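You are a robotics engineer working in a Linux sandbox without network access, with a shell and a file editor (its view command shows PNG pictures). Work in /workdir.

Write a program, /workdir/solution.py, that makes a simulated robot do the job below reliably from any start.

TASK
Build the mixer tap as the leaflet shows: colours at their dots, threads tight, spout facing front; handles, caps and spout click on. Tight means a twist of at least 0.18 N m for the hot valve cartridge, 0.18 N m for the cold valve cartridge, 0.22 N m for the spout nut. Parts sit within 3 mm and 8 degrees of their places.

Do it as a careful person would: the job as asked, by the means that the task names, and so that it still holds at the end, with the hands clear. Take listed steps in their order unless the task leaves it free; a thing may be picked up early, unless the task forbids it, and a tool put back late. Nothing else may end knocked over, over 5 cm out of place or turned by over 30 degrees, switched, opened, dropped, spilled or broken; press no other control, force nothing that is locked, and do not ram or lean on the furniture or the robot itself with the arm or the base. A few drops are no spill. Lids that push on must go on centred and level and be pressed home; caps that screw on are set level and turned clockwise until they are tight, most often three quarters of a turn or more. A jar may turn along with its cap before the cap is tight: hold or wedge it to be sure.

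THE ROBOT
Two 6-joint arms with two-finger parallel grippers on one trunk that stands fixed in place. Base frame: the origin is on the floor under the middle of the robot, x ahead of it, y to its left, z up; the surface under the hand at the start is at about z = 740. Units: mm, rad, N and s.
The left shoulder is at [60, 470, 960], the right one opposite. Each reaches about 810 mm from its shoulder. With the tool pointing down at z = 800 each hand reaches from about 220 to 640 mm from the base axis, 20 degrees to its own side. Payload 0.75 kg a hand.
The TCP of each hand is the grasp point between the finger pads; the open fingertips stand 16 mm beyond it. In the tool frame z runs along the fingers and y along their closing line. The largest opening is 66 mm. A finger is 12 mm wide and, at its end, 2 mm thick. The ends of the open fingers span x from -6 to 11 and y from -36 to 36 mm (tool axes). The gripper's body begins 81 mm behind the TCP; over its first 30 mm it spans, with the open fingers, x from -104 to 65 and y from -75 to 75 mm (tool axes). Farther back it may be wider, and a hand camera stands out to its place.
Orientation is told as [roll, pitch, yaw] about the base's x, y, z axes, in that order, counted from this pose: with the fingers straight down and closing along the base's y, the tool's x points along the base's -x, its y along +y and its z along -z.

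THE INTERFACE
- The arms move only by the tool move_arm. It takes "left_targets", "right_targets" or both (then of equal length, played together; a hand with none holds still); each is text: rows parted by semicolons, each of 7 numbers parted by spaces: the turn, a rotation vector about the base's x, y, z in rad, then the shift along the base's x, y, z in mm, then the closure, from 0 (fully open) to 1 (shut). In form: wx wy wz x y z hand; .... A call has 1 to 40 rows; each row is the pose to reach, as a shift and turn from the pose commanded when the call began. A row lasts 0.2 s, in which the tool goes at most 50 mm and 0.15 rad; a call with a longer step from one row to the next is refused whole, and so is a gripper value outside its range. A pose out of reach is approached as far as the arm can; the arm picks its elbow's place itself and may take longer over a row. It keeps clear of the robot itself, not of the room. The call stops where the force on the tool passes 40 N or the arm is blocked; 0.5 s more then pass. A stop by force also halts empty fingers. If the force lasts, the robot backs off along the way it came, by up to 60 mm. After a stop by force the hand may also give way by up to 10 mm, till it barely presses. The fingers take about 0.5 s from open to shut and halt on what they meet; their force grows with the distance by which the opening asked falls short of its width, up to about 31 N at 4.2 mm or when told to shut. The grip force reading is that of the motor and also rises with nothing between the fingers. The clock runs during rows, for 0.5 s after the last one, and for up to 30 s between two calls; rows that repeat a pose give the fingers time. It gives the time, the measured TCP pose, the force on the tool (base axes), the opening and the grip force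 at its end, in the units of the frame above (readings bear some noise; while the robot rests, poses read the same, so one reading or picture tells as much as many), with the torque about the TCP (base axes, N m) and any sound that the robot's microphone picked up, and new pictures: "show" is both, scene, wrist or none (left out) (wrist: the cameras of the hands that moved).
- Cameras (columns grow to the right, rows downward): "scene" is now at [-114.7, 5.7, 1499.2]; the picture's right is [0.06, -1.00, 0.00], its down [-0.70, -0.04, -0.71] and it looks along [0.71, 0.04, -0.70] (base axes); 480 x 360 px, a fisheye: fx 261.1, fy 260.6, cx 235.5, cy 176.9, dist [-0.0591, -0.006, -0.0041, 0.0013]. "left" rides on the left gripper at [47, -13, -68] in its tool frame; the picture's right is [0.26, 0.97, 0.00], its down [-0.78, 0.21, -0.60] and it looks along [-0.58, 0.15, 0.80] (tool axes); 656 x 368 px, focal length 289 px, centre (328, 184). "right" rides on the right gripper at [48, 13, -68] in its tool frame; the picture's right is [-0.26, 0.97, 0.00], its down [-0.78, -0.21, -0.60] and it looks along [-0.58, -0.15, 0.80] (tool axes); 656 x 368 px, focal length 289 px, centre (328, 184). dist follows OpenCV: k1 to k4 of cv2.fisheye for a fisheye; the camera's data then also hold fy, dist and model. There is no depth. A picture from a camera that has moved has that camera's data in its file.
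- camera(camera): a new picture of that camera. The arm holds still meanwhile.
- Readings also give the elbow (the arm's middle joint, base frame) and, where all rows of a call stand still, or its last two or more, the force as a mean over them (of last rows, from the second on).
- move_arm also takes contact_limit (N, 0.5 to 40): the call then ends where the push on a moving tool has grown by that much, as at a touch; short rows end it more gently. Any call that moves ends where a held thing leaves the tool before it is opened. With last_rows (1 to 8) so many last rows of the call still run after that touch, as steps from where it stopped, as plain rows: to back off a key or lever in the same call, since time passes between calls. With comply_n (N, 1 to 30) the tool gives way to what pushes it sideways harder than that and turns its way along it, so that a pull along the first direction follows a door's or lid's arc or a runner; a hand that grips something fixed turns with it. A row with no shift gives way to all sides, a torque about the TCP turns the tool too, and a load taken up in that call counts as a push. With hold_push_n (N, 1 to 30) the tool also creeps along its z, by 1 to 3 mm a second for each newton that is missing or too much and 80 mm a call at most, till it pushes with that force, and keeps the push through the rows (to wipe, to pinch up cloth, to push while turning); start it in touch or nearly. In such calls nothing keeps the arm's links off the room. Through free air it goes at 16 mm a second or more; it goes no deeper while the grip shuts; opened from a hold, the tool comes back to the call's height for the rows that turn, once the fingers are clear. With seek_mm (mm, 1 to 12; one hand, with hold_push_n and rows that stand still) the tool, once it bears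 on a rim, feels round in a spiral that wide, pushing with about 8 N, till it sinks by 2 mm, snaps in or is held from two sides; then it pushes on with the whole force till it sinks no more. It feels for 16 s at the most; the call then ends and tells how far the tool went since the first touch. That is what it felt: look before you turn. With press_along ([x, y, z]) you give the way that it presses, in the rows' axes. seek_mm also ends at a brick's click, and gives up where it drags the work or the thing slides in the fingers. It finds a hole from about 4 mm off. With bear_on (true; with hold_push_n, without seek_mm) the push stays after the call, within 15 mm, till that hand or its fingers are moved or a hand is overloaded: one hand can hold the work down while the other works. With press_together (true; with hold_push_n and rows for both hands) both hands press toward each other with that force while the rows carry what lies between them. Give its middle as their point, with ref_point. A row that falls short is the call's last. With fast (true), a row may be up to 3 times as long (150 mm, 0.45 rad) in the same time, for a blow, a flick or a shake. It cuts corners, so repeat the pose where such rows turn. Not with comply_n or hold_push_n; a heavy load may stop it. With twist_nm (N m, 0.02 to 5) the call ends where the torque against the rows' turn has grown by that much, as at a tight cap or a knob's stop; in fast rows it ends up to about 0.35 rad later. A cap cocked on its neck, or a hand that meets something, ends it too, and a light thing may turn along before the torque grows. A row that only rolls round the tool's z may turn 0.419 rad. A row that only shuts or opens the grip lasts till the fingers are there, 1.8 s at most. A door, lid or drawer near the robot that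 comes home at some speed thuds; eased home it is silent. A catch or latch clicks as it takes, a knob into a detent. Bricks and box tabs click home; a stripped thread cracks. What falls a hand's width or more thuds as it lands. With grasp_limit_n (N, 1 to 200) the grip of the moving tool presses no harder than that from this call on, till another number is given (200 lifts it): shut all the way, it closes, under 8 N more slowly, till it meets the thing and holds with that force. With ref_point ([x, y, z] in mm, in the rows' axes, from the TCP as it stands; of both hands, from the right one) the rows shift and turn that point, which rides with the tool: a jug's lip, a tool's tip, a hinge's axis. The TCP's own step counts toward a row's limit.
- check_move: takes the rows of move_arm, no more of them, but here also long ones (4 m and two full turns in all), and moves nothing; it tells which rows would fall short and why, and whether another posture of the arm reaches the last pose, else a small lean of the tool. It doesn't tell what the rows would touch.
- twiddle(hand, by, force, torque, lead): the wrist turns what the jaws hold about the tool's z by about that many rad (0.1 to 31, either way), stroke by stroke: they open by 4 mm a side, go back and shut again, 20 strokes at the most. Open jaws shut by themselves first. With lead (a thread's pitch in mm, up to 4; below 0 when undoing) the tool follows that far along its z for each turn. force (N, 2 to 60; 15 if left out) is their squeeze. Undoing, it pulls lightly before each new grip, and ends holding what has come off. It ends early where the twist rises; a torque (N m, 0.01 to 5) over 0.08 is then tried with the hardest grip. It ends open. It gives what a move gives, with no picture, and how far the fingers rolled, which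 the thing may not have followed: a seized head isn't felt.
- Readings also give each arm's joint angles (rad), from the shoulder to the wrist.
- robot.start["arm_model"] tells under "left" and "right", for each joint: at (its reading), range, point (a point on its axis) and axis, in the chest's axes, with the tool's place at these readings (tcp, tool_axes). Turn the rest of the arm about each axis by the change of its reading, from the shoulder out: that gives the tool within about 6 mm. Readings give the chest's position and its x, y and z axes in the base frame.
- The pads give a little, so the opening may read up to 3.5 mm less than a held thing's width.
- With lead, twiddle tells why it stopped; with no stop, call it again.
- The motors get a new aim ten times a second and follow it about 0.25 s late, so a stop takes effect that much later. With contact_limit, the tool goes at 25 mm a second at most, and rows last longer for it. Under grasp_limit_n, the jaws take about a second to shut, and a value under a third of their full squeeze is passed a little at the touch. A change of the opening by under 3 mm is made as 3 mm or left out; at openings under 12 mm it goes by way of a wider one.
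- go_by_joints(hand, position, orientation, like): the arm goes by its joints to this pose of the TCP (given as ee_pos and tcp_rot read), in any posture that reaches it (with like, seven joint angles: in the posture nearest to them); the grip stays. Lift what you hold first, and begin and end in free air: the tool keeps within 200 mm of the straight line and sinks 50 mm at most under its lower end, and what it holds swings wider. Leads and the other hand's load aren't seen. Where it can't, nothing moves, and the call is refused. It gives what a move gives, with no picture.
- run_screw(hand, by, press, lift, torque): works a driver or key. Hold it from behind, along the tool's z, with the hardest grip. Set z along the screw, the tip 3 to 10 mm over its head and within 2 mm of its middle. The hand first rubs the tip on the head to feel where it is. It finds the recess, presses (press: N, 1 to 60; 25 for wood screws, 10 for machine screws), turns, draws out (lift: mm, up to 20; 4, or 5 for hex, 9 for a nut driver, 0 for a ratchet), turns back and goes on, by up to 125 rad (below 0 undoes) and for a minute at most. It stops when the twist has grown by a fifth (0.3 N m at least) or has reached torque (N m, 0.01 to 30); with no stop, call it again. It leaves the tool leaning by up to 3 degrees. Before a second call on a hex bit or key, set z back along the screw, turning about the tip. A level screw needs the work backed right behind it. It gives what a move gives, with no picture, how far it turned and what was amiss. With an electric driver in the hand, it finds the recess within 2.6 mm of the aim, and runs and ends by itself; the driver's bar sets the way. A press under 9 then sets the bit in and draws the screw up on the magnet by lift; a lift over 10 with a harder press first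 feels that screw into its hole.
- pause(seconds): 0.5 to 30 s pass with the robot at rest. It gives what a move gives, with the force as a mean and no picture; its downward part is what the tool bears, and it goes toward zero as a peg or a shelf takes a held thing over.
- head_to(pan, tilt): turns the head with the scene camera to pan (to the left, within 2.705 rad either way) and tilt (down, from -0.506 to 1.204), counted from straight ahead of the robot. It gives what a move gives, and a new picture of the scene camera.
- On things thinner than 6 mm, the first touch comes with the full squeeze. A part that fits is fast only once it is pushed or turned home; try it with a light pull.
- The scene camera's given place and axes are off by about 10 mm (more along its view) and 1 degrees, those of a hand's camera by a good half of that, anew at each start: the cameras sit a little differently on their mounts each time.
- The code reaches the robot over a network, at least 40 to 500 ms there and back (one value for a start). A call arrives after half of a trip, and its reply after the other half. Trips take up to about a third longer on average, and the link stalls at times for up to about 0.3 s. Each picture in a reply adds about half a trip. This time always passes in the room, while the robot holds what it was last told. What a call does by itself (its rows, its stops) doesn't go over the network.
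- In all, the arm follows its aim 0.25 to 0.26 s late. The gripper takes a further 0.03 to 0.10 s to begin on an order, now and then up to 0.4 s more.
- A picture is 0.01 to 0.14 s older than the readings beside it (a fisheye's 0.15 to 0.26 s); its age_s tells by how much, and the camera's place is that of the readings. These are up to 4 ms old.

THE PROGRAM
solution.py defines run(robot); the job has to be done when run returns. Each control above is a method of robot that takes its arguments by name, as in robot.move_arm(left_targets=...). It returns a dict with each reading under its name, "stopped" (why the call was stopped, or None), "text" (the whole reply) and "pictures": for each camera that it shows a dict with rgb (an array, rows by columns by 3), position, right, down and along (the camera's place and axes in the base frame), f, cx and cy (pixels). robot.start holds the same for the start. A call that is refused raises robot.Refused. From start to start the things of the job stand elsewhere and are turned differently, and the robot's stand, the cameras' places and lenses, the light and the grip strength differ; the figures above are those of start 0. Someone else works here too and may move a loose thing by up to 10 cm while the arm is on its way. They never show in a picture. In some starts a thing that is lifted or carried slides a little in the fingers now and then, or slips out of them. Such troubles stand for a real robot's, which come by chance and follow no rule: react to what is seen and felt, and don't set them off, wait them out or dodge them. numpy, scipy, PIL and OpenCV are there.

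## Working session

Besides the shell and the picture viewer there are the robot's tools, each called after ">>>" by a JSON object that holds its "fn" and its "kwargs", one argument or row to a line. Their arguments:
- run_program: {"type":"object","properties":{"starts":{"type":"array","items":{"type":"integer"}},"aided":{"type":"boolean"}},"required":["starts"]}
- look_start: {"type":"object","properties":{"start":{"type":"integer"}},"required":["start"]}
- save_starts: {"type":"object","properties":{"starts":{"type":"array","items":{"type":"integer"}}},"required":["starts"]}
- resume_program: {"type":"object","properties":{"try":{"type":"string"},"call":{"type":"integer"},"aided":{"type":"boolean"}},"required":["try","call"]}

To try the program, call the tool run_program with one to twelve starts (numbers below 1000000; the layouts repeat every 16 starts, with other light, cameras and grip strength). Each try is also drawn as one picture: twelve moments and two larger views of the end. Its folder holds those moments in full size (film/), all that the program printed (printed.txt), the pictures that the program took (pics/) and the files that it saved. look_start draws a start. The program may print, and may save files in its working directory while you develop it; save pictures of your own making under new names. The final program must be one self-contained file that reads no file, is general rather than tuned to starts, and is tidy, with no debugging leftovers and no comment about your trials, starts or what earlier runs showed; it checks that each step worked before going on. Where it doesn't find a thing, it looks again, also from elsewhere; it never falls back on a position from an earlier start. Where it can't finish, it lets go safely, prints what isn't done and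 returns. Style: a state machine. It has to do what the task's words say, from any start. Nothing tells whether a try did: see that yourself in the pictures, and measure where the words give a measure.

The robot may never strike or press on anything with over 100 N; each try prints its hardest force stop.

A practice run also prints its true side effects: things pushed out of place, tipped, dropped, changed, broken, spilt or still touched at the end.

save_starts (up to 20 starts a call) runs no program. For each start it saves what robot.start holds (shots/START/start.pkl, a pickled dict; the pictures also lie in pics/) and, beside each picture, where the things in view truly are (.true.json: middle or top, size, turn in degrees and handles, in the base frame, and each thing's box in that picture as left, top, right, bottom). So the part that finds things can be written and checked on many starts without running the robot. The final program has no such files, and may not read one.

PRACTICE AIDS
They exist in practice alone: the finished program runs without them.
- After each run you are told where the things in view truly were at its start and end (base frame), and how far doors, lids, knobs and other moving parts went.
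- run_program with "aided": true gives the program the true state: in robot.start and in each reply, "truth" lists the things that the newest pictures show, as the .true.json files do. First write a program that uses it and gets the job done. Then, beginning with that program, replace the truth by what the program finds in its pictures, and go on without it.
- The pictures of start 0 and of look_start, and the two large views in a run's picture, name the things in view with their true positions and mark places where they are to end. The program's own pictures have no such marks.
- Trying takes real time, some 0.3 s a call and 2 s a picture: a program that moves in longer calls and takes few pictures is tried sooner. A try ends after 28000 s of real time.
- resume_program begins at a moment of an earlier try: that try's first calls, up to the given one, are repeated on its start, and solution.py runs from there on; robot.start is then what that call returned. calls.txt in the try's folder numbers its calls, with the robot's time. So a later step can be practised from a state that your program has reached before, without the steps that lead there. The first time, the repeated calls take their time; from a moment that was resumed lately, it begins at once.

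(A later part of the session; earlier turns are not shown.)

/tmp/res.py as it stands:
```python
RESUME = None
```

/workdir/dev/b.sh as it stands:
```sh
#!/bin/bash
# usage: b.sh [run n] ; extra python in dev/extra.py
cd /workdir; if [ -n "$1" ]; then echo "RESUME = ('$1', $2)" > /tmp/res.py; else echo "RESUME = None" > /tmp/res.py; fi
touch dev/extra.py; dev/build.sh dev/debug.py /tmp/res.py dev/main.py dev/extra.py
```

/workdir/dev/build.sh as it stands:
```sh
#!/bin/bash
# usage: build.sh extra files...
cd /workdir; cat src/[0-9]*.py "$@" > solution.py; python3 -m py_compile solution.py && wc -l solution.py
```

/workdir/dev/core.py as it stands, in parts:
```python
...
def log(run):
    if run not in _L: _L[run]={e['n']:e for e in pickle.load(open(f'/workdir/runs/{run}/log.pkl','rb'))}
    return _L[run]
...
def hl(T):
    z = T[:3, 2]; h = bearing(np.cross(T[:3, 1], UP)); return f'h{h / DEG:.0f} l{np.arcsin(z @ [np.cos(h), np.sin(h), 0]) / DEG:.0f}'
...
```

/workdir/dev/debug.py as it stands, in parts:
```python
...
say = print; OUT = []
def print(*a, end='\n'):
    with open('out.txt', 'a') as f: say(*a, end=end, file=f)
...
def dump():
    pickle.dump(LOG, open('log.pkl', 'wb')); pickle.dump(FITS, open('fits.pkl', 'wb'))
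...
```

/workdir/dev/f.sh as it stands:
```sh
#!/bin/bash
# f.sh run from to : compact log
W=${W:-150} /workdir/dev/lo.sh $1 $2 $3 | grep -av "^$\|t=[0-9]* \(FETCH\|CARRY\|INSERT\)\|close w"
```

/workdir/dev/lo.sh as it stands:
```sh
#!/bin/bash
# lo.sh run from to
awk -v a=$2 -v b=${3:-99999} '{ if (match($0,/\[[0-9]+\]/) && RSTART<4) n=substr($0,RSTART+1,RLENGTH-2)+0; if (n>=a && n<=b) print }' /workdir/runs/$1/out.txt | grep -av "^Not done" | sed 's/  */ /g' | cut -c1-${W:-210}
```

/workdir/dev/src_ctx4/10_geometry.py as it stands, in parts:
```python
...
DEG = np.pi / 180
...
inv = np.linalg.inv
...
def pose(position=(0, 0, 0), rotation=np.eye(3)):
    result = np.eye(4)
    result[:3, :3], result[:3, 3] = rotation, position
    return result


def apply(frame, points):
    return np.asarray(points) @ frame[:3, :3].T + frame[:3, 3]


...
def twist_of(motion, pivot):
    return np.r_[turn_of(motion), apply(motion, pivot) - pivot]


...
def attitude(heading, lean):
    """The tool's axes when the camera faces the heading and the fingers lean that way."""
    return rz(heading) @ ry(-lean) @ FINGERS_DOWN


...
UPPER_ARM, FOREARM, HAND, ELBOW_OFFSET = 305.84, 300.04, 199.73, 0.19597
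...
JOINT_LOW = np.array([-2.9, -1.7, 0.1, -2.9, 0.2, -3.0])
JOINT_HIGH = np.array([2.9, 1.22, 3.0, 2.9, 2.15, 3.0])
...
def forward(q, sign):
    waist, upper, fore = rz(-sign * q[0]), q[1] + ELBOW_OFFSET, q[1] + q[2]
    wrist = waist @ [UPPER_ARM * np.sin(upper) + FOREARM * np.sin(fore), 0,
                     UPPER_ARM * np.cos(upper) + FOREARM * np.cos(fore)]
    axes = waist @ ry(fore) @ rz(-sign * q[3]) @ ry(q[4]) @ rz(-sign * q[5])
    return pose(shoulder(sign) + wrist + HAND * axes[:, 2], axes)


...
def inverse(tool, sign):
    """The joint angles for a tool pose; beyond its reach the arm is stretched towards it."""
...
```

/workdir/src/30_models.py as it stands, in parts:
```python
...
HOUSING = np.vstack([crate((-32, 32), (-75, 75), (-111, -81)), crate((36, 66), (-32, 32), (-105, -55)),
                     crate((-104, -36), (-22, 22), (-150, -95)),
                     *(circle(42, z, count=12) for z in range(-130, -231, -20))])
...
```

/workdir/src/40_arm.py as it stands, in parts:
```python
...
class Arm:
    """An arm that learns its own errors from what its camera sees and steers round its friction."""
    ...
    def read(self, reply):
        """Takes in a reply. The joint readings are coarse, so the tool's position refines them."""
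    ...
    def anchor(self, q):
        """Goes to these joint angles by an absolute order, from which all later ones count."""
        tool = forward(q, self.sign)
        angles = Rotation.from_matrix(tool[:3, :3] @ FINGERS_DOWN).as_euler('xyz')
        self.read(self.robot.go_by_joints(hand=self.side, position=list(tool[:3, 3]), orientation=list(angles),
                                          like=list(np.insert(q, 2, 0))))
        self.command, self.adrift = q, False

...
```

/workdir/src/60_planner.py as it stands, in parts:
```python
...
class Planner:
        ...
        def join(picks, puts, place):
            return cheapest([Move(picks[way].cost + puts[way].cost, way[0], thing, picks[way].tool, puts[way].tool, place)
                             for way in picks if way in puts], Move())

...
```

```bash
cd /workdir && cat > dev/t67.py <<'E'
exec(open('/workdir/dev/core.py').read())
for run in '042_start17','042_start21','042_start23','042_start26':
    L=log(run); k=0
    for n,e in L.items():
        d=e['d']
        if 'out of reach' in d['text'] or (d.get('stopped') and 'reach' in d['stopped']) or (e['name']=='move_arm' and 0):
            side='left' if 'left_targets' in e['kw'] else 'right'; k+=1
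            if k<3: print(run,n,d[side+'_joint angles'],d[side+'_ee_pos'],len(e['kw'][side+'_targets'].split(';')),d['text'][:250])
E
python3 dev/t67.py; grep -a "reach" runs/042_start{17,21,23,26}/out.txt | grep -a "~~" | cut -c1-260 | awk 'NR%5==1'; dev/f.sh 042_start17 268 282;  dev/f.sh 042_start21 102 112; dev/f.sh 042_start23 245 256
```

```text
runs/042_start17/out.txt:  [273] ~~ right hand out of reach, approached as far as the arm can: row 12 (row 12: the arm would meet the robot's body; short by 4.0 mm and 0.0 rad)
runs/042_start17/out.txt:  [313] ~~ right hand out of reach, approached as far as the arm can: row 9 (row 9: the arm would meet the robot's body; short by 8.0 mm and 0.0 rad)
runs/042_start21/out.txt:  [114] ~~ left hand out of reach, approached as far as the arm can: row 36 (row 36: the arm would meet the robot's body; short by 17.0 mm and 0.0 rad)
runs/042_start21/out.txt:  [128] ~~ left hand out of reach, approached as far as the arm can: row 2 (row 2: the arm would meet the robot's body; short by 9.0 mm and 0.0 rad)
runs/042_start23/out.txt:  [281] ~~ left hand out of reach, approached as far as the arm can: row 9 (row 9: the arm would meet the robot's body; short by 9.0 mm and 0.0 rad)
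 [270] fit see_body 1.00 198 r[-0. 0.1 0. ] t[-0.3 0.3 0.1]
 [270] fit measure 0.85 57 r[-0.3 0.1 -0. ] t[-0.2 -0.6 -0.3]
 [272] fit see_body 0.95 361 r[-0. 0.1 0.1] t[-0.5 -0.3 -0.2]
 [272] fit measure 0.90 60 r[ 0. 0.1 -0. ] t[-0.5 0. -0.4]
 measured red cartridge (array([-0.2, 0.2, -0. ]), array([-0.1, -0.1, -1. ]))
 truth [('hot valve cartridge', [490.0, -74.0, 809.0], 0, 89.0), ('cold valve cartridge', [263.0, 84.0, 753.0], 90, -32.0)]
[272] t=538 CHOOSE blue cartridge
 plan right 5.1 at [281. 67. 753.] pick h-35 l28 put h-170 l-60 to [ 502. -239. 783.] cpu 9.7
 [273] ~~ right hand out of reach, approached as far as the arm can: row 12 (row 12: the arm would meet the robot's body; short by 4.0 mm and 0.0 rad)
FETCH: the right arm was stopped: out of reach
[273] t=551 RECOVER blue cartridge
[276] t=556 SURVEY blue cartridge
[279] t=566 CHOOSE blue cartridge
 plan right 5.1 at [281. 67. 753.] pick h-35 l28 put h-170 l-60 to [ 502. -239. 783.] cpu 9.2
 [281] ~~ right hand out of reach, approached as far as the arm can: row 9 (row 9: the arm would meet the robot's body; short by 10.0 mm and 0.0 rad)
FETCH: the right arm was stopped: out of reach
[281] t=587 RECOVER blue cartridge
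 [103] fit see_body 1.00 315 r[-0. 0.1 0. ] t[-0.5 -0.1 -0.4]
 [103] fit measure 1.00 41 r[-0.1 -0.2 0. ] t[-0.2 -0.1 0.1]
 [105] fit see_body 1.00 231 r[0.1 0.1 0. ] t[-0.5 0.3 -0.2]
 [105] fit measure 0.97 39 r[ 0.2 -0.2 0. ] t[ 0.2 -0.1 -0.5]
 measured seal (array([ 0. , -0.3, 0. ]), array([ 0.2, -0.1, -0.4]))
 truth [('valve seal', [490.0, 24.0, 790.0], 0, 102.0), ('valve seal', [490.0, 176.0, 790.0], 0, -85.0)]
[105] t=277 CHOOSE red cartridge
 plan left 4.0 at [329. 318. 753.] pick h149 l-39 put h-70 l50 to [491. 169. 783.] cpu 7.3
 [106] ~~ left hand out of reach, approached as far as the arm can: row 36 (row 36: the arm would meet the robot's body; short by 3.0 mm and 0.0 rad)
FETCH: the left arm was stopped: out of reach
[106] t=293 RECOVER red cartridge
 [108] ~~ left hand out of reach, approached as far as the arm can: row 1 (row 1: the arm would meet the robot's body; short by 3.0 mm and 0.0 rad)
RECOVER: the left arm was stopped: out of reach
[108] t=295 RECOVER red cartridge
[111] t=300 SURVEY red cartridge
 [246] fit see_body 0.98 343 r[-0.1 0.2 0. ] t[-0. 0.3 -0.1]
 [246] fit measure 0.97 56 r[-0.3 1.2 -0. ] t[-0.3 -0.4 -0.3]
 [248] fit see_body 0.97 378 r[ 0. -0. -0.1] t[-0.4 0.4 -0. ]
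 [248] fit measure 0.95 55 r[ 0.6 0.5 -0. ] t[ 0.3 0.4 -0.5]
 measured red cartridge (array([ 0.2, 1. , -0. ]), array([ 0.3, -0.1, -1.6]))
 truth [('hot valve cartridge', [440.0, 126.0, 809.0], 0, 98.0), ('cold valve cartridge', [298.0, 259.0, 753.0], 90, -8.0)]
[248] t=535 CHOOSE blue cartridge
 plan left 3.7 at [310. 254. 753.] pick h173 l-37 put h-9 l50 to [448. -28. 783.] cpu 5.0
 [249] ~~ left hand out of reach, approached as far as the arm can: row 20 (row 20: the arm would meet the robot's body; short by 11.0 mm and 0.0 rad)
FETCH: the left arm was stopped: out of reach
[249] t=544 RECOVER blue cartridge
[252] t=549 SURVEY blue cartridge
[255] t=560 CHOOSE blue cartridge
 plan left 3.7 at [310. 254. 753.] pick h173 l-37 put h-9 l50 to [448. -28. 783.] cpu 4.2
```

```bash
cd /workdir && cat > dev/t67.py <<'E'
exec(open('/workdir/dev/core.py').read())
for run,ns in ('042_start17',[273,281]),('042_start21',[106,108,114]),('042_start23',[249,257]),('042_start26',range(104,112)):
    L=log(run)
    for n in ns:
        e=L[n]; d=e['d']
        if e['name']!='move_arm': continue
        side='left' if 'left_targets' in e['kw'] else 'right'; sg=1 if side=='left' else -1
        q=np.delete(d[side+'_joint angles'],2); T=forward(q,sg); H=apply(T,HOUSING)
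        print(run[-7:],n,side,q,'tcp',T[:3,3].round(),'wrist',(T[:3,3]-HAND*T[:3,2]).round(),'elbow',d[side+'_elbow'],'minx',H[H[:,0].argmin()].round(),'minz',H[H[:,2].argmin()].round(),hl(T))
E
python3 dev/t67.py; grep -a "reach" runs/042_start26/out.txt | cut -c1-250; python3 -c "
import cv2
im=cv2.imread('/workdir/runs/042_start17/film.png'); cv2.imwrite('/workdir/pics/m.png',im[:600])"
```

```text
start17 273 right [ 1.46  0.93  0.98 -0.68  1.23  2.39] tcp [241.  89. 835.] wrist [121.  86. 995.] elbow [90.0, -195.8, 1093.1] minx [ 70.  92. 994.] minz [151. 106. 837.] h-34 l29
start17 281 right [ 1.46  0.93  0.99 -0.68  1.21  2.4 ] tcp [240.  89. 827.] wrist [121.  85. 987.] elbow [90.0, -195.1, 1091.0] minx [ 70.  92. 987.] minz [150. 106. 829.] h-34 l29
start21 106 left [0.22 0.03 2.79 2.27 0.49 0.65] tcp [312. 339. 824.] wrist [219. 434. 973.] elbow [126.8, 455.0, 1258.1] minx [157. 425. 873.] minz [207. 435. 824.] h147 l-41
start21 108 left [ 0.21 -0.04  2.79  2.16  0.46  0.76] tcp [312. 341. 836.] wrist [218. 437. 984.] elbow [107.9, 460.0, 1262.0] minx [157. 427. 884.] minz [207. 437. 835.] h147 l-41
start21 114 left [0.23 0.02 2.79 2.25 0.48 0.67] tcp [311. 338. 825.] wrist [219. 433. 974.] elbow [125.0, 455.0, 1258.3] minx [157. 425. 875.] minz [207. 435. 826.] h146 l-41
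start23 249 left [ 1.13  0.06  2.63 -1.5   0.51 -0.7 ] tcp [267. 262. 825.] wrist [149. 283. 985.] elbow [94.1, 398.8, 1256.1] minx [ 93. 259. 885.] minz [129. 297. 838.] h175 l-37
start23 257 left [ 1.13  0.07  2.63 -1.52  0.51 -0.68] tcp [267. 261. 824.] wrist [149. 283. 984.] elbow [94.2, 398.0, 1254.9] minx [ 93. 259. 884.] minz [129. 297. 837.] h175 l-37
start26 104 left [0.61 1.04 0.83 0.04 0.93 2.37] tcp [582.  96. 780.] wrist [531. 140. 969.] elbow [296.9, 304.0, 1060.0] minx [477. 134. 861.] minz [484. 127. 833.] h103 l-16
start26 105 left [ 1.25  0.64  1.51 -0.4   1.21 -0.91] tcp [268.  71. 819.] wrist [ 210.   16. 1002.] elbow [131.0, 254.9, 1165.2] minx [143. -24. 914.] minz [159.  -8. 864.] h-134 l-23
start26 106 left [ 1.25  0.64  1.51 -0.4   1.21 -0.91] tcp [268.  71. 818.] wrist [ 210.   16. 1001.] elbow [131.1, 253.9, 1165.1] minx [143. -24. 913.] minz [159.  -8. 863.] h-134 l-24
start26 108 left [ 1.25  0.7   1.52 -0.41  1.15 -0.88] tcp [268.  71. 789.] wrist [209.  16. 972.] elbow [133.9, 243.9, 1152.2] minx [142. -23. 884.] minz [158.  -8. 834.] h-135 l-24
start26 109 left [ 1.26  0.61  1.49 -0.4   1.24 -0.92] tcp [267.  68. 835.] wrist [ 208.   14. 1018.] elbow [127.9, 259.9, 1171.0] minx [141. -26. 931.] minz [157. -11. 880.] h-135 l-24
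start26 111 left [0.61 0.99 0.84 0.04 0.96 2.38] tcp [582.  96. 812.] wrist [529. 141. 999.] elbow [292.2, 308.1, 1076.0] minx [476. 134. 892.] minz [484. 127. 864.] h104 l-16
  [108] ~~ left hand out of reach, approached as far as the arm can: row 3 (row 3: the arm would meet the robot's body; short by 6.0 mm and 0.0 rad)
LAY_DOWN: the left arm was stopped: out of reach
```

View /workdir/pics/m.png

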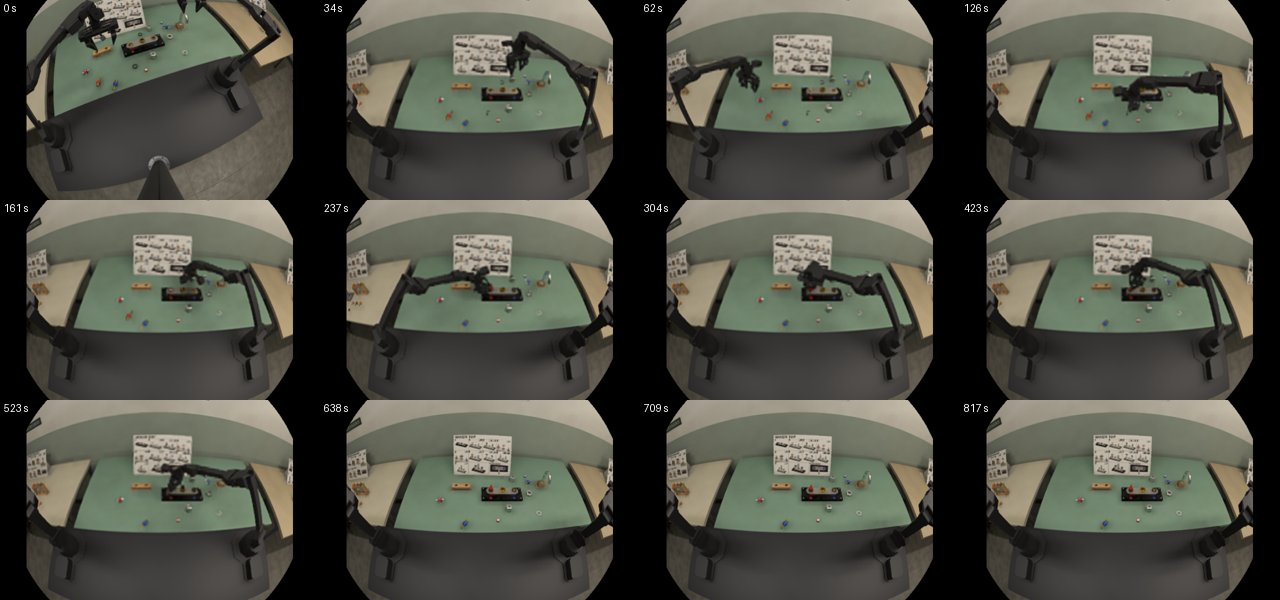

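```bash
cd /workdir && cat > dev/extra.py <<'E'
import re
def main(r):
    arm = Arm(r, 'left'); Arm(r, 'right').anchor(inverse(pose([170, -690, 1080], attitude(-1.1, 0)), -1)); home = pose([350, 150, 1000], attitude(-.7, 0)); arm.anchor(inverse(home, 1))
    rng = np.random.default_rng(0); out = []
    def probe(tools):
        rows = ';'.join(' '.join(f'{v:.4f}' for v in np.r_[twist_of(t @ inv(home), home[:3, 3]), 0.5]) for t in tools)
        try: d = r.r.check_move(left_targets=rows)
        except r.Refused as e: return 'refused ' + str(e)
        return d['text']
    while len(out) < 420:
        x, y = rng.uniform(120, 330), rng.uniform(-80, 480)
        if len(out) < 60: x, A = rng.uniform(60, 240), attitude(rng.uniform(-3, 3), 0)
        else: A = attitude(rng.uniform(-3.14, 3.14), rng.uniform(-45, 45) * DEG)
        top, low = pose([x + 60, y - 30 * (y > 300), 960], A), pose([x, y, 750], A)
        qs = [inverse(t, 1) for t in (top, low)]
        if any((q < JOINT_LOW + .1).any() or (q > JOINT_HIGH - .05).any() or q[2] < .55 for q in qs) or np.abs(qs[0] - qs[1]).max() > 1: continue
        H = apply(low, HOUSING)
        if H[:, 0].min() > 230: continue
        q0 = inverse(home, 1); way = [forward(q, 1) for q in np.linspace(q0, qs[0], 8)[1:]]
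        tools = way + [pose(top[:3, 3] + (low[:3, 3] - top[:3, 3]) * k / 28, A) for k in range(1, 29)]
        t = probe(tools); out.append((tools, t))
    pickle.dump(out, open('probe.pkl', 'wb'))
    for _, t in out[:3] + out[70:73]: say(t[:400])
E
dev/b.sh
```

```text
1854 solution.py
```

>>> {"fn": "run_program", "kwargs": {
  "starts": [1],
  "aided": true
}}

```text
start 1: the program ran to its end; ended at 154 s after 422 calls; force stops 0; side effects: none; picture: runs/043_start1/film.png
truly, at the start (base frame, mm): valve seal middle [601.0, -165.0, 743.0], turned 35.0 degrees; chrome shroud middle [371.0, -180.0, 759.0], turned 60.0 degrees; valve seal middle [345.0, -57.0, 743.0], turned -18.0 degrees; chrome shroud middle [626.0, -240.0, 759.0], turned -161.0 degrees; nylon gland ring middle [337.0, -379.0, 743.0], turned 126.0 degrees; spout nut middle [496.0, -343.0, 750.0], turned -104.0 degrees; swan neck spout middle [539.0, -460.0, 835.0], turned -90.0 degrees; hot valve cartridge middle [324.0, 174.0, 753.0], turned 149.0 degrees; cold valve cartridge middle [263.0, 84.0, 753.0], turned -32.0 degrees; hot cross handle middle [435.0, 252.0, 755.0], turned 9.0 degrees; cold cross handle middle [602.0, -363.0, 755.0], turned 38.0 degrees; hot index cap middle [294.0, -110.0, 746.0], turned 22.0 degrees; cold index cap middle [669.0, -352.0, 746.0], turned 79.0 degrees
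truly, at the end (base frame, mm): chrome shroud middle [371.0, -180.0, 759.0], turned 60.0 degrees; valve seal middle [345.0, -57.0, 743.0], turned -18.0 degrees; chrome shroud middle [626.0, -240.0, 759.0], turned -161.0 degrees; nylon gland ring middle [337.0, -379.0, 743.0], turned 126.0 degrees; spout nut middle [496.0, -343.0, 750.0], turned -104.0 degrees; swan neck spout middle [539.0, -460.0, 835.0], turned -90.0 degrees; hot valve cartridge middle [324.0, 174.0, 753.0], turned 149.0 degrees; cold valve cartridge middle [263.0, 84.0, 753.0], turned -32.0 degrees; hot cross handle middle [435.0, 252.0, 755.0], turned 9.0 degrees; cold cross handle middle [602.0, -363.0, 755.0], turned 38.0 degrees; hot index cap middle [294.0, -110.0, 746.0], turned 22.0 degrees
left hand would fall short: row 22, 23, 24, 25, 26, 27, 28, 29, 30, 31, 32, 33, 34, 35 (row 22: the arm would meet the robot's body; short by 6.0 mm and 0.0 rad; no clear posture reaches the last pose from here)
left hand would fall short: row 22, 23, 24, 25, 26, 27, 28, 29, 30, 31, 32, 33, 34, 35 (row 22: the arm would meet the robot's body; short by 6.0 mm and 0.0 rad; no clear posture reaches the last pose from here)
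left hand would fall short: row 22, 23, 24, 25, 26, 27, 28, 29, 30, 31, 32, 33, 34, 35 (row 22: the arm would meet the robot's body; short by 5.0 mm and 0.0 rad; no clear posture reaches the last pose from here)
left hand would fall short: row 24, 25, 26, 27, 28, 29, 30, 31, 32, 33, 34, 35 (row 24: the arm would meet the robot's body; short by 11.0 mm and 0.0 rad; no clear posture reaches the last pose from here)
left hand would fall short: row 30, 31, 32, 33, 34, 35 (row 30: the arm would meet the robot's body; short by 4.0 mm and 0.0 rad; no clear posture reaches the last pose from here; it does with the tool turned by [0.017, 0.262, -0.052] rad about the base axes)
every row is in reach
real 135 cpu 3 calls 2
```

```bash
cd /workdir; : > dev/extra.py; wc -l src/*.py; cat src/10_geometry.py src/40_arm.py
```

```text
  134 src/10_geometry.py
  279 src/20_vision.py
  207 src/30_models.py
  280 src/40_arm.py
  175 src/50_bench.py
  192 src/60_planner.py
  433 src/70_job.py
 1700 total
"""Builds the mixer tap with two arms, guided by the hand cameras.

Lengths are in mm, angles in rad, and poses are 4 x 4 matrices in the base frame.
"""
import copy
from collections import namedtuple
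from enum import Enum
from itertools import product

import cv2
import numpy as np
from scipy.spatial.transform import Rotation

# ---------------------------------------------------------------- geometry

DEG = np.pi / 180
TABLE = 740.0
UP = np.array([0.0, 0.0, 1.0])
FINGERS_DOWN = np.diag([-1.0, 1.0, -1.0])
inv = np.linalg.inv
norm = np.linalg.norm


def rx(a):
    c, s = np.cos(a), np.sin(a)
    return np.array([[1, 0, 0], [0, c, -s], [0, s, c]])


def ry(a):
    c, s = np.cos(a), np.sin(a)
    return np.array([[c, 0, s], [0, 1, 0], [-s, 0, c]])


def rz(a):
    c, s = np.cos(a), np.sin(a)
    return np.array([[c, -s, 0], [s, c, 0], [0, 0, 1]])


def turn_of(rotation):
    return Rotation.from_matrix(rotation[:3, :3]).as_rotvec()


def turn_by(vector):
    return cv2.Rodrigues(np.array(vector, float))[0]


def wrap(angle, period=2 * np.pi):
    return (angle + period / 2) % period - period / 2


def bearing(vector):
    return np.arctan2(vector[1], vector[0])


def pose(position=(0, 0, 0), rotation=np.eye(3)):
    result = np.eye(4)
    result[:3, :3], result[:3, 3] = rotation, position
    return result


def apply(frame, points):
    return np.asarray(points) @ frame[:3, :3].T + frame[:3, 3]


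def raised(frame, height):
    return pose(UP * height) @ frame


def displacement(twist, pivot):
    """The motion that turns by twist[:3] about the pivot and shifts it by twist[3:]."""
    rotation = turn_by(twist[:3])
    return pose(pivot + twist[3:] - rotation @ pivot, rotation)


def twist_of(motion, pivot):
    return np.r_[turn_of(motion), apply(motion, pivot) - pivot]


def spread(degrees, millimetres):
    """The covariance of a twist with these standard deviations."""
    return np.diag(np.r_[np.ones(3) * degrees * DEG, np.ones(3) * millimetres] ** 2)


def attitude(heading, lean):
    """The tool's axes when the camera faces the heading and the fingers lean that way."""
    return rz(heading) @ ry(-lean) @ FINGERS_DOWN


# ---------------------------------------------------------------- kinematics

UPPER_ARM, FOREARM, HAND, ELBOW_OFFSET = 305.84, 300.04, 199.73, 0.19597
LONGEST = 600.0
JOINT_LOW = np.array([-2.9, -1.7, 0.1, -2.9, 0.2, -3.0])
JOINT_HIGH = np.array([2.9, 1.22, 3.0, 2.9, 2.15, 3.0])
JOINT_MARGIN = np.array([.06, .02, .06, .06, .06, .06])


def shoulder(sign):
    return np.array([60.0, 470.0 * sign, 960.0])


def forward(q, sign):
    waist, upper, fore = rz(-sign * q[0]), q[1] + ELBOW_OFFSET, q[1] + q[2]
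    wrist = waist @ [UPPER_ARM * np.sin(upper) + FOREARM * np.sin(fore), 0,
                     UPPER_ARM * np.cos(upper) + FOREARM * np.cos(fore)]
    axes = waist @ ry(fore) @ rz(-sign * q[3]) @ ry(q[4]) @ rz(-sign * q[5])
    return pose(shoulder(sign) + wrist + HAND * axes[:, 2], axes)


def forearm(q, sign):
    """Points along the underside of the forearm, in the tool's frame."""
    towards_elbow = (rz(sign * q[5]) @ ry(-q[4]) @ rz(sign * q[3])) @ -UP
    return np.outer(np.arange(30, FOREARM, 20), towards_elbow) - HAND * UP - 45 * forward(q, sign)[2, :3]


def inverse(tool, sign):
    """The joint angles for a tool pose; beyond its reach the arm is stretched towards it."""
    wrist = tool[:3, 3] - HAND * tool[:3, 2] - shoulder(sign)
    length = np.clip(norm(wrist), 50, LONGEST)
    azimuth, slope = bearing(wrist), np.arctan2(norm(wrist[:2]), wrist[2])
    upper = slope - np.arccos((UPPER_ARM ** 2 + length ** 2 - FOREARM ** 2) / (2 * UPPER_ARM * length))
    fore = slope + np.arccos((FOREARM ** 2 + length ** 2 - UPPER_ARM ** 2) / (2 * FOREARM * length))
    rest = (rz(azimuth) @ ry(fore)).T @ tool[:3, :3]
    return np.array([-sign * azimuth, upper - ELBOW_OFFSET, fore - upper + ELBOW_OFFSET,
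                     -sign * bearing(rest[:, 2]), np.arccos(np.clip(rest[2, 2], -1, 1)),
                     -sign * np.arctan2(rest[2, 1], -rest[2, 0])])


def slopes(function, at, pivot, step=1e-4):
    """The twist about the pivot that each argument of a pose-valued function gives."""
    back = inv(function(at))
    return np.array([twist_of(function(at + d) @ back, pivot) for d in step * np.eye(len(at))]).T / step


# ---------------------------------------------------------------- one arm

OPENING = 66.0
STIFFNESS = np.array([45.0, 265.0, 227.0, 10.0, 37.0, 10.0]) * 1000

# The arm's errors: joint zeros, the shoulder's place, the tool's mount, and a rest that depends on the posture.
ERROR_SPREAD = np.r_[np.array([2.5, .7, .7, 3, 3, 4]) * DEG, 20, 20, 3,
                     [.3 * DEG] * 3, [.5] * 3, [.15 * DEG] * 3, [.5] * 3]
POSTURAL = slice(15, 21)


def friction(q):
    """How far each joint's command lies off the joint at rest, and how much farther it must lie to move it."""
    stretch = UPPER_ARM * np.sin(q[1] + ELBOW_OFFSET) + FOREARM * np.sin(q[1] + q[2])
    return (np.array([0, 1 - .055 * stretch, -6.5, 0, -1, 0]) / 1000,
            np.array([2.5, 8 + .02 * stretch, 7, 2, 3, 2]) / 1000)


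class Setback(Exception):
    """A step did not go as planned."""


class Arm:
    """An arm that learns its own errors from what its camera sees and steers round its friction."""

    def __init__(self, robot, side):
        self.robot, self.side, self.sign = robot, side, 1 if side == 'left' else -1
        self.errors, self.doubt = np.zeros(len(ERROR_SPREAD)), np.diag(ERROR_SPREAD ** 2)
        self.opening = OPENING
        self.read(robot.start)
        self.command = self.last_sighting = self.q
        self.adrift, self.calibrated = True, False
        picture = robot.start['pictures'][side]
        self.eye = camera_of(picture) @ forward(self.q, self.sign)
        self.gain = np.ones(3)

    def read(self, reply):
        """Takes in a reply. The joint readings are coarse, so the tool's position refines them."""
        q, position = np.delete(reply[self.side + '_joint angles'], 2), np.array(reply[self.side + '_ee_pos'])
        lever = slopes(lambda angles: forward(angles, self.sign), q, position)[3:]
        miss = position - forward(q, self.sign)[:3, 3]
        self.q = q + lever.T @ np.linalg.solve(lever @ lever.T + 200 ** 2 * np.eye(3), miss)
        self.width = reply[self.side + '_width']
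        self.force = np.array(reply[self.side + '_wrist_force'])
        self.torque = np.array(reply[self.side + '_torque'])
        self.reply = reply

    def tool_at(self, q, errors=None):
        errors = self.errors if errors is None else errors
        tool = forward(q + errors[:6], self.sign) @ pose(errors[12:15], turn_by(errors[9:12]))
        return pose(tool[:3, 3] + errors[6:9] + errors[18:21], turn_by(errors[15:18]) @ tool[:3, :3])

    def joints_for(self, tool):
        errors = self.errors
        tool = pose(tool[:3, 3] - errors[6:9] - errors[18:21], turn_by(-errors[15:18]) @ tool[:3, :3])
        q = inverse(tool @ inv(pose(errors[12:15], turn_by(errors[9:12]))), self.sign) - errors[:6]
        return wrap(q)

    @property
    def tool(self):
        return self.tool_at(self.q)

    @property
    def camera(self):
        """Takes the base frame to the camera's axes."""
        return self.eye @ inv(self.tool)

    def radial(self, point):
        return bearing(point[:2] - shoulder(self.sign)[:2])

    # ------------------------------------------------------------ moving

    def send(self, commands, pace=1.0, **options):
        """Commands the joints through these angles, in rows as long as the pace allows."""
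        path = [self.command]
        for target in commands:
            start, count = path[-1], 1
            while True:
                steps = list(np.linspace(start, target, count + 1))
                tools = [forward(q, self.sign) for q in steps]
                stride = max(max(norm(a[:3, 3] - b[:3, 3]) / 48, norm(turn_of(a @ inv(b))) / .145)
                             for a, b in zip(tools, tools[1:])) / pace
                if stride <= 1:
                    break
                count = max(count + 1, int(count * stride))
            path += steps[1:]
        path = path[1:] + path[-1:]
        for first in range(0, len(path), 40):
            piece, origin = path[first:first + 40], forward(self.command, self.sign)
            rows = [np.r_[twist_of(forward(q, self.sign) @ inv(origin), origin[:3, 3]), 1 - self.opening / OPENING]
                    for q in piece]
            text = ';'.join(' '.join(f'{value:.5f}' for value in row) for row in rows)
            self.read(self.robot.move_arm(**{self.side + '_targets': text}, **options))
            self.command = piece[-1]
            if self.reply['stopped'] or 'out of reach' in self.reply['text']:
                self.command, self.adrift = self.q, True
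                raise Setback(f"the {self.side} arm was stopped: {self.reply['stopped'] or 'out of reach'}")

    def lead(self, path, torque):
        """The commands that draw the joints along a path, each ahead of its joint by the friction's play."""
        commands, q = [], self.q
        for target in path:
            sag, play = friction(target)
            moving = np.abs(target - q) > .0008
            way = np.where(moving, np.sign(target - q), np.tanh(torque / 500))
            commands.append(target + sag + play * way + torque / STIFFNESS)
            q = np.where(moving, target, q)
        return commands

    def follow(self, path, pace=1.0):
        """Goes along a path of joint angles through free air."""
        self.send(self.lead(path, np.zeros(6)), pace)
        if np.abs(self.q - path[-1]).max() > .08:
            self.adrift = True
            raise Setback(f'the {self.side} arm fell short')

    def anchor(self, q):
        """Goes to these joint angles by an absolute order, from which all later ones count."""
        tool = forward(q, self.sign)
        angles = Rotation.from_matrix(tool[:3, :3] @ FINGERS_DOWN).as_euler('xyz')
        self.read(self.robot.go_by_joints(hand=self.side, position=list(tool[:3, 3]), orientation=list(angles),
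                                          like=list(np.insert(q, 2, 0))))
        self.command, self.adrift = q, False

    def line(self, tool, start=None):
        """Joint angles along the straight way to a pose."""
        start = self.tool if start is None else start
        twist = twist_of(tool @ inv(start), start[:3, 3])
        count = int(max(norm(twist[:3]) / .1, norm(twist[3:]) / 15)) + 1
        tools = [displacement(twist * k / count, start[:3, 3]) @ start for k in range(1, count + 1)]
        return [self.joints_for(tool).clip(JOINT_LOW, JOINT_HIGH) for tool in tools]

    def glide(self, tool, pace=.4):
        self.follow(self.line(tool), pace)

    def fine(self, q, twist, pivot):
        """The change of the shoulder's and the wrist's joints that best gives a twist, above all its shift."""
        weights, used, change = np.r_[10, 10, 10, 1, 1, 1.0], [1, 3, 4, 5], np.zeros(6)
        lever = slopes(self.tool_at, q, pivot) * weights[:, None]
        change[used] = np.linalg.lstsq(lever[:, used], twist * weights, rcond=None)[0]
        return np.clip(change, -.08, .08)

    def steer(self, tool, point, kept=(0, 2)):
        """A small exact move: the shoulder lowers a point of the tool, and the wrist keeps it over its place."""
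        miss = twist_of(tool @ inv(self.tool), apply(self.tool, point))
        miss[5] = min(miss[5], 0)
        change = self.fine(self.q, miss, apply(tool, point))
        command = self.lead([self.q + change], np.zeros(6))[0]
        command[list(kept)] = self.command[list(kept)]
        if change[1] > .0008:
            command[1] = max(command[1] - .002, self.command[1] + change[1])
        else:
            command[1] = min(self.command[1], self.q[1] + friction(self.q)[0][1] + .012)
        self.send([command], .1)

    def miss(self, tool, point):
        return apply(self.tool, point) - apply(tool, point)

    def settle(self, tool, point, slack):
        """Steers a point of the tool down onto its place."""
        heights = [np.inf] * 2
        for _ in range(6):
            *aside, above = self.miss(tool, point)
            if above < 1 and norm(aside) < slack - min(above, 0) / 3 or 3 < above > heights[-2] - 2:
                break
            heights.append(above)
            self.steer(tool, point)
        *aside, above = self.miss(tool, point)
        if norm(aside) > 2.5 or above > 3:
            raise Setback(f'the {self.side} hand did not get to its place')

    def come(self, tool, point, slack=.7):
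        """Lowers a point of the tool onto its place. The waist and the elbow, which stick most, arrive first."""
        q = self.joints_for(tool)
        self.glide(self.tool_at(q + self.fine(q, np.r_[0, 0, 0, 12 * UP], apply(tool, point))))
        self.steer(raised(tool, 4), point, kept=())
        self.settle(tool, point, slack)

    def sink(self, tool, point):
        """Lowers a point of the tool till it is at its place or bears on something, and tells how far above it is."""
        above, stalls = self.miss(tool, point)[2], 0
        while above > .5 and stalls < 2:
            self.steer(raised(tool, max(above - 4, -1)), point)
            above, before = self.miss(tool, point)[2], above
            stalls = stalls + 1 if before - above < .6 else 0
        return above

    def press(self, point, most):
        """Presses a point of the tool down ever harder till something snaps, and eases off. Tells whether it did."""
        start, base, (sag, play) = self.tool, self.q, friction(self.q)
        down = self.fine(base, np.r_[0, 0, 0, -UP], apply(start, point))
        lever, brace, snapped = -slopes(self.tool_at, base, apply(start, point))[5], np.zeros(6), False
        for force in range(6, most + 1, 3):
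            target = base - down * self.miss(start, point)[2]
            brace += (target - self.q) * [.5, 0, 0, .5, .5, 0]
            torque = force * lever
            self.send([target + brace + sag + play * np.tanh(torque / 500) + torque / STIFFNESS], .1)
            snapped = any(sound in self.reply['text'] for sound in ('snap', 'click'))
            if snapped:
                break
        self.send([base - down * self.miss(start, point)[2] + sag], .1)
        return snapped

    def bear(self, tools, point, force, pace=.1):
        """Goes through some poses while a point of the tool presses down with a force."""
        path = [self.joints_for(tool) for tool in tools]
        self.send(self.lead(path, -force * slopes(self.tool_at, path[-1], apply(tools[-1], point))[5]), pace)

    def draw(self, start, point, height):
        """Draws a point of the tool straight up out of a hole. Where it binds, it eases off and then pulls harder."""
        for pull in 3, 6, 9, 12:
            rise, before = self.miss(start, point)[2], -np.inf
            while rise > before + 3:
                if rise > height:
                    return
                self.bear([raised(start, rise + step) for step in (1.5, 9)], point, -pull)
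                rise, before = self.miss(start, point)[2], rise
            self.follow([self.q], .2)
        raise Setback(f'the {self.side} hand cannot draw the part out')

    def set_fingers(self, opening, **options):
        self.opening = opening
        self.send([self.command], **options)

    def holds(self, grip):
        return self.opening == 0 and -6 < self.width - grip.width * grip.squash < 3 + 10 * (1 - grip.squash)

    def close(self, grip):
        self.set_fingers(0, grasp_limit_n=grip.force)
        if not self.holds(grip):
            raise Setback(f'the {self.side} fingers did not close well on the part')

    @property
    def twist(self):
        """The torque in N m that the hand exerts about the upright, from how far its last joint lags."""
        return abs((self.command - self.q)[5] * STIFFNESS[5] / 1000 / self.tool[2, 2])

    # ------------------------------------------------------------ seeing

    def look(self):
        picture = self.robot.camera(camera=self.side)['pictures'][self.side]
        view = View(picture['rgb'] * self.gain, picture['f'], [picture['cx'] - .5, picture['cy'] - .5])
        view.hidden = view.cover(finger_shapes(self.width, 75), self.eye, 4)
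        return view

    def find_own_fingers(self, view):
        """Learns how the camera sits from where it sees the fingers."""
        twist = np.zeros(6)
        for reaches in (40, 30, 25, 20, 15, 10), (6, 4, 3, 2, 2):
            view.hidden = view.cover(finger_roots(self.width), self.eye @ displacement(twist, np.zeros(3)), 2)
            match = fit(view, finger_shapes(self.width), self.eye, np.zeros(3), spread(.4, 6), reaches, twist)
            twist = match.twist
        if match.share > .8:
            self.eye = self.eye @ displacement(twist, np.zeros(3))
        return match.share > .8

    def sight(self, view, shapes, pivot, looseness=np.zeros((6, 6)), reach=12, **search):
        """Finds shapes near their expected place and learns from it. Gives their own displacement, or None."""
        kept = np.exp(-norm(self.q - self.last_sighting) ** 2 / .5)
        fading = np.ones(len(self.errors))
        fading[POSTURAL] = kept
        self.errors, self.last_sighting = self.errors * fading, self.q
        self.doubt = self.doubt * np.outer(fading, fading) + np.diag(ERROR_SPREAD ** 2 * (1.02 - fading ** 2) * (fading < 1))
        lever = -slopes(lambda errors: self.tool_at(self.q, errors), self.errors, pivot)
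        expected = lever @ self.doubt @ lever.T + looseness + spread(.03, .05)
        match = locate(view, shapes, self.camera, pivot, expected, reach, **search)
        if match.share < .5 or match.count < 15:
            return None
        gain = self.doubt @ lever.T @ inv(expected)
        seen = self.camera @ displacement(match.twist, pivot)
        self.errors = self.errors + gain @ match.twist
        self.doubt = self.doubt - gain @ (expected - inv(match.information)) @ gain.T
        return inv(self.camera) @ seen

    def viewpoint(self, target, heading, lean, distance, row=100):
        """The tool pose from which the camera has the target in that row of its picture."""
        axes, ray = attitude(heading, lean), np.array([0, (row - 184) / 289, 1])
        return pose(target - axes @ apply(inv(self.eye), ray / norm(ray) * distance), axes)
```

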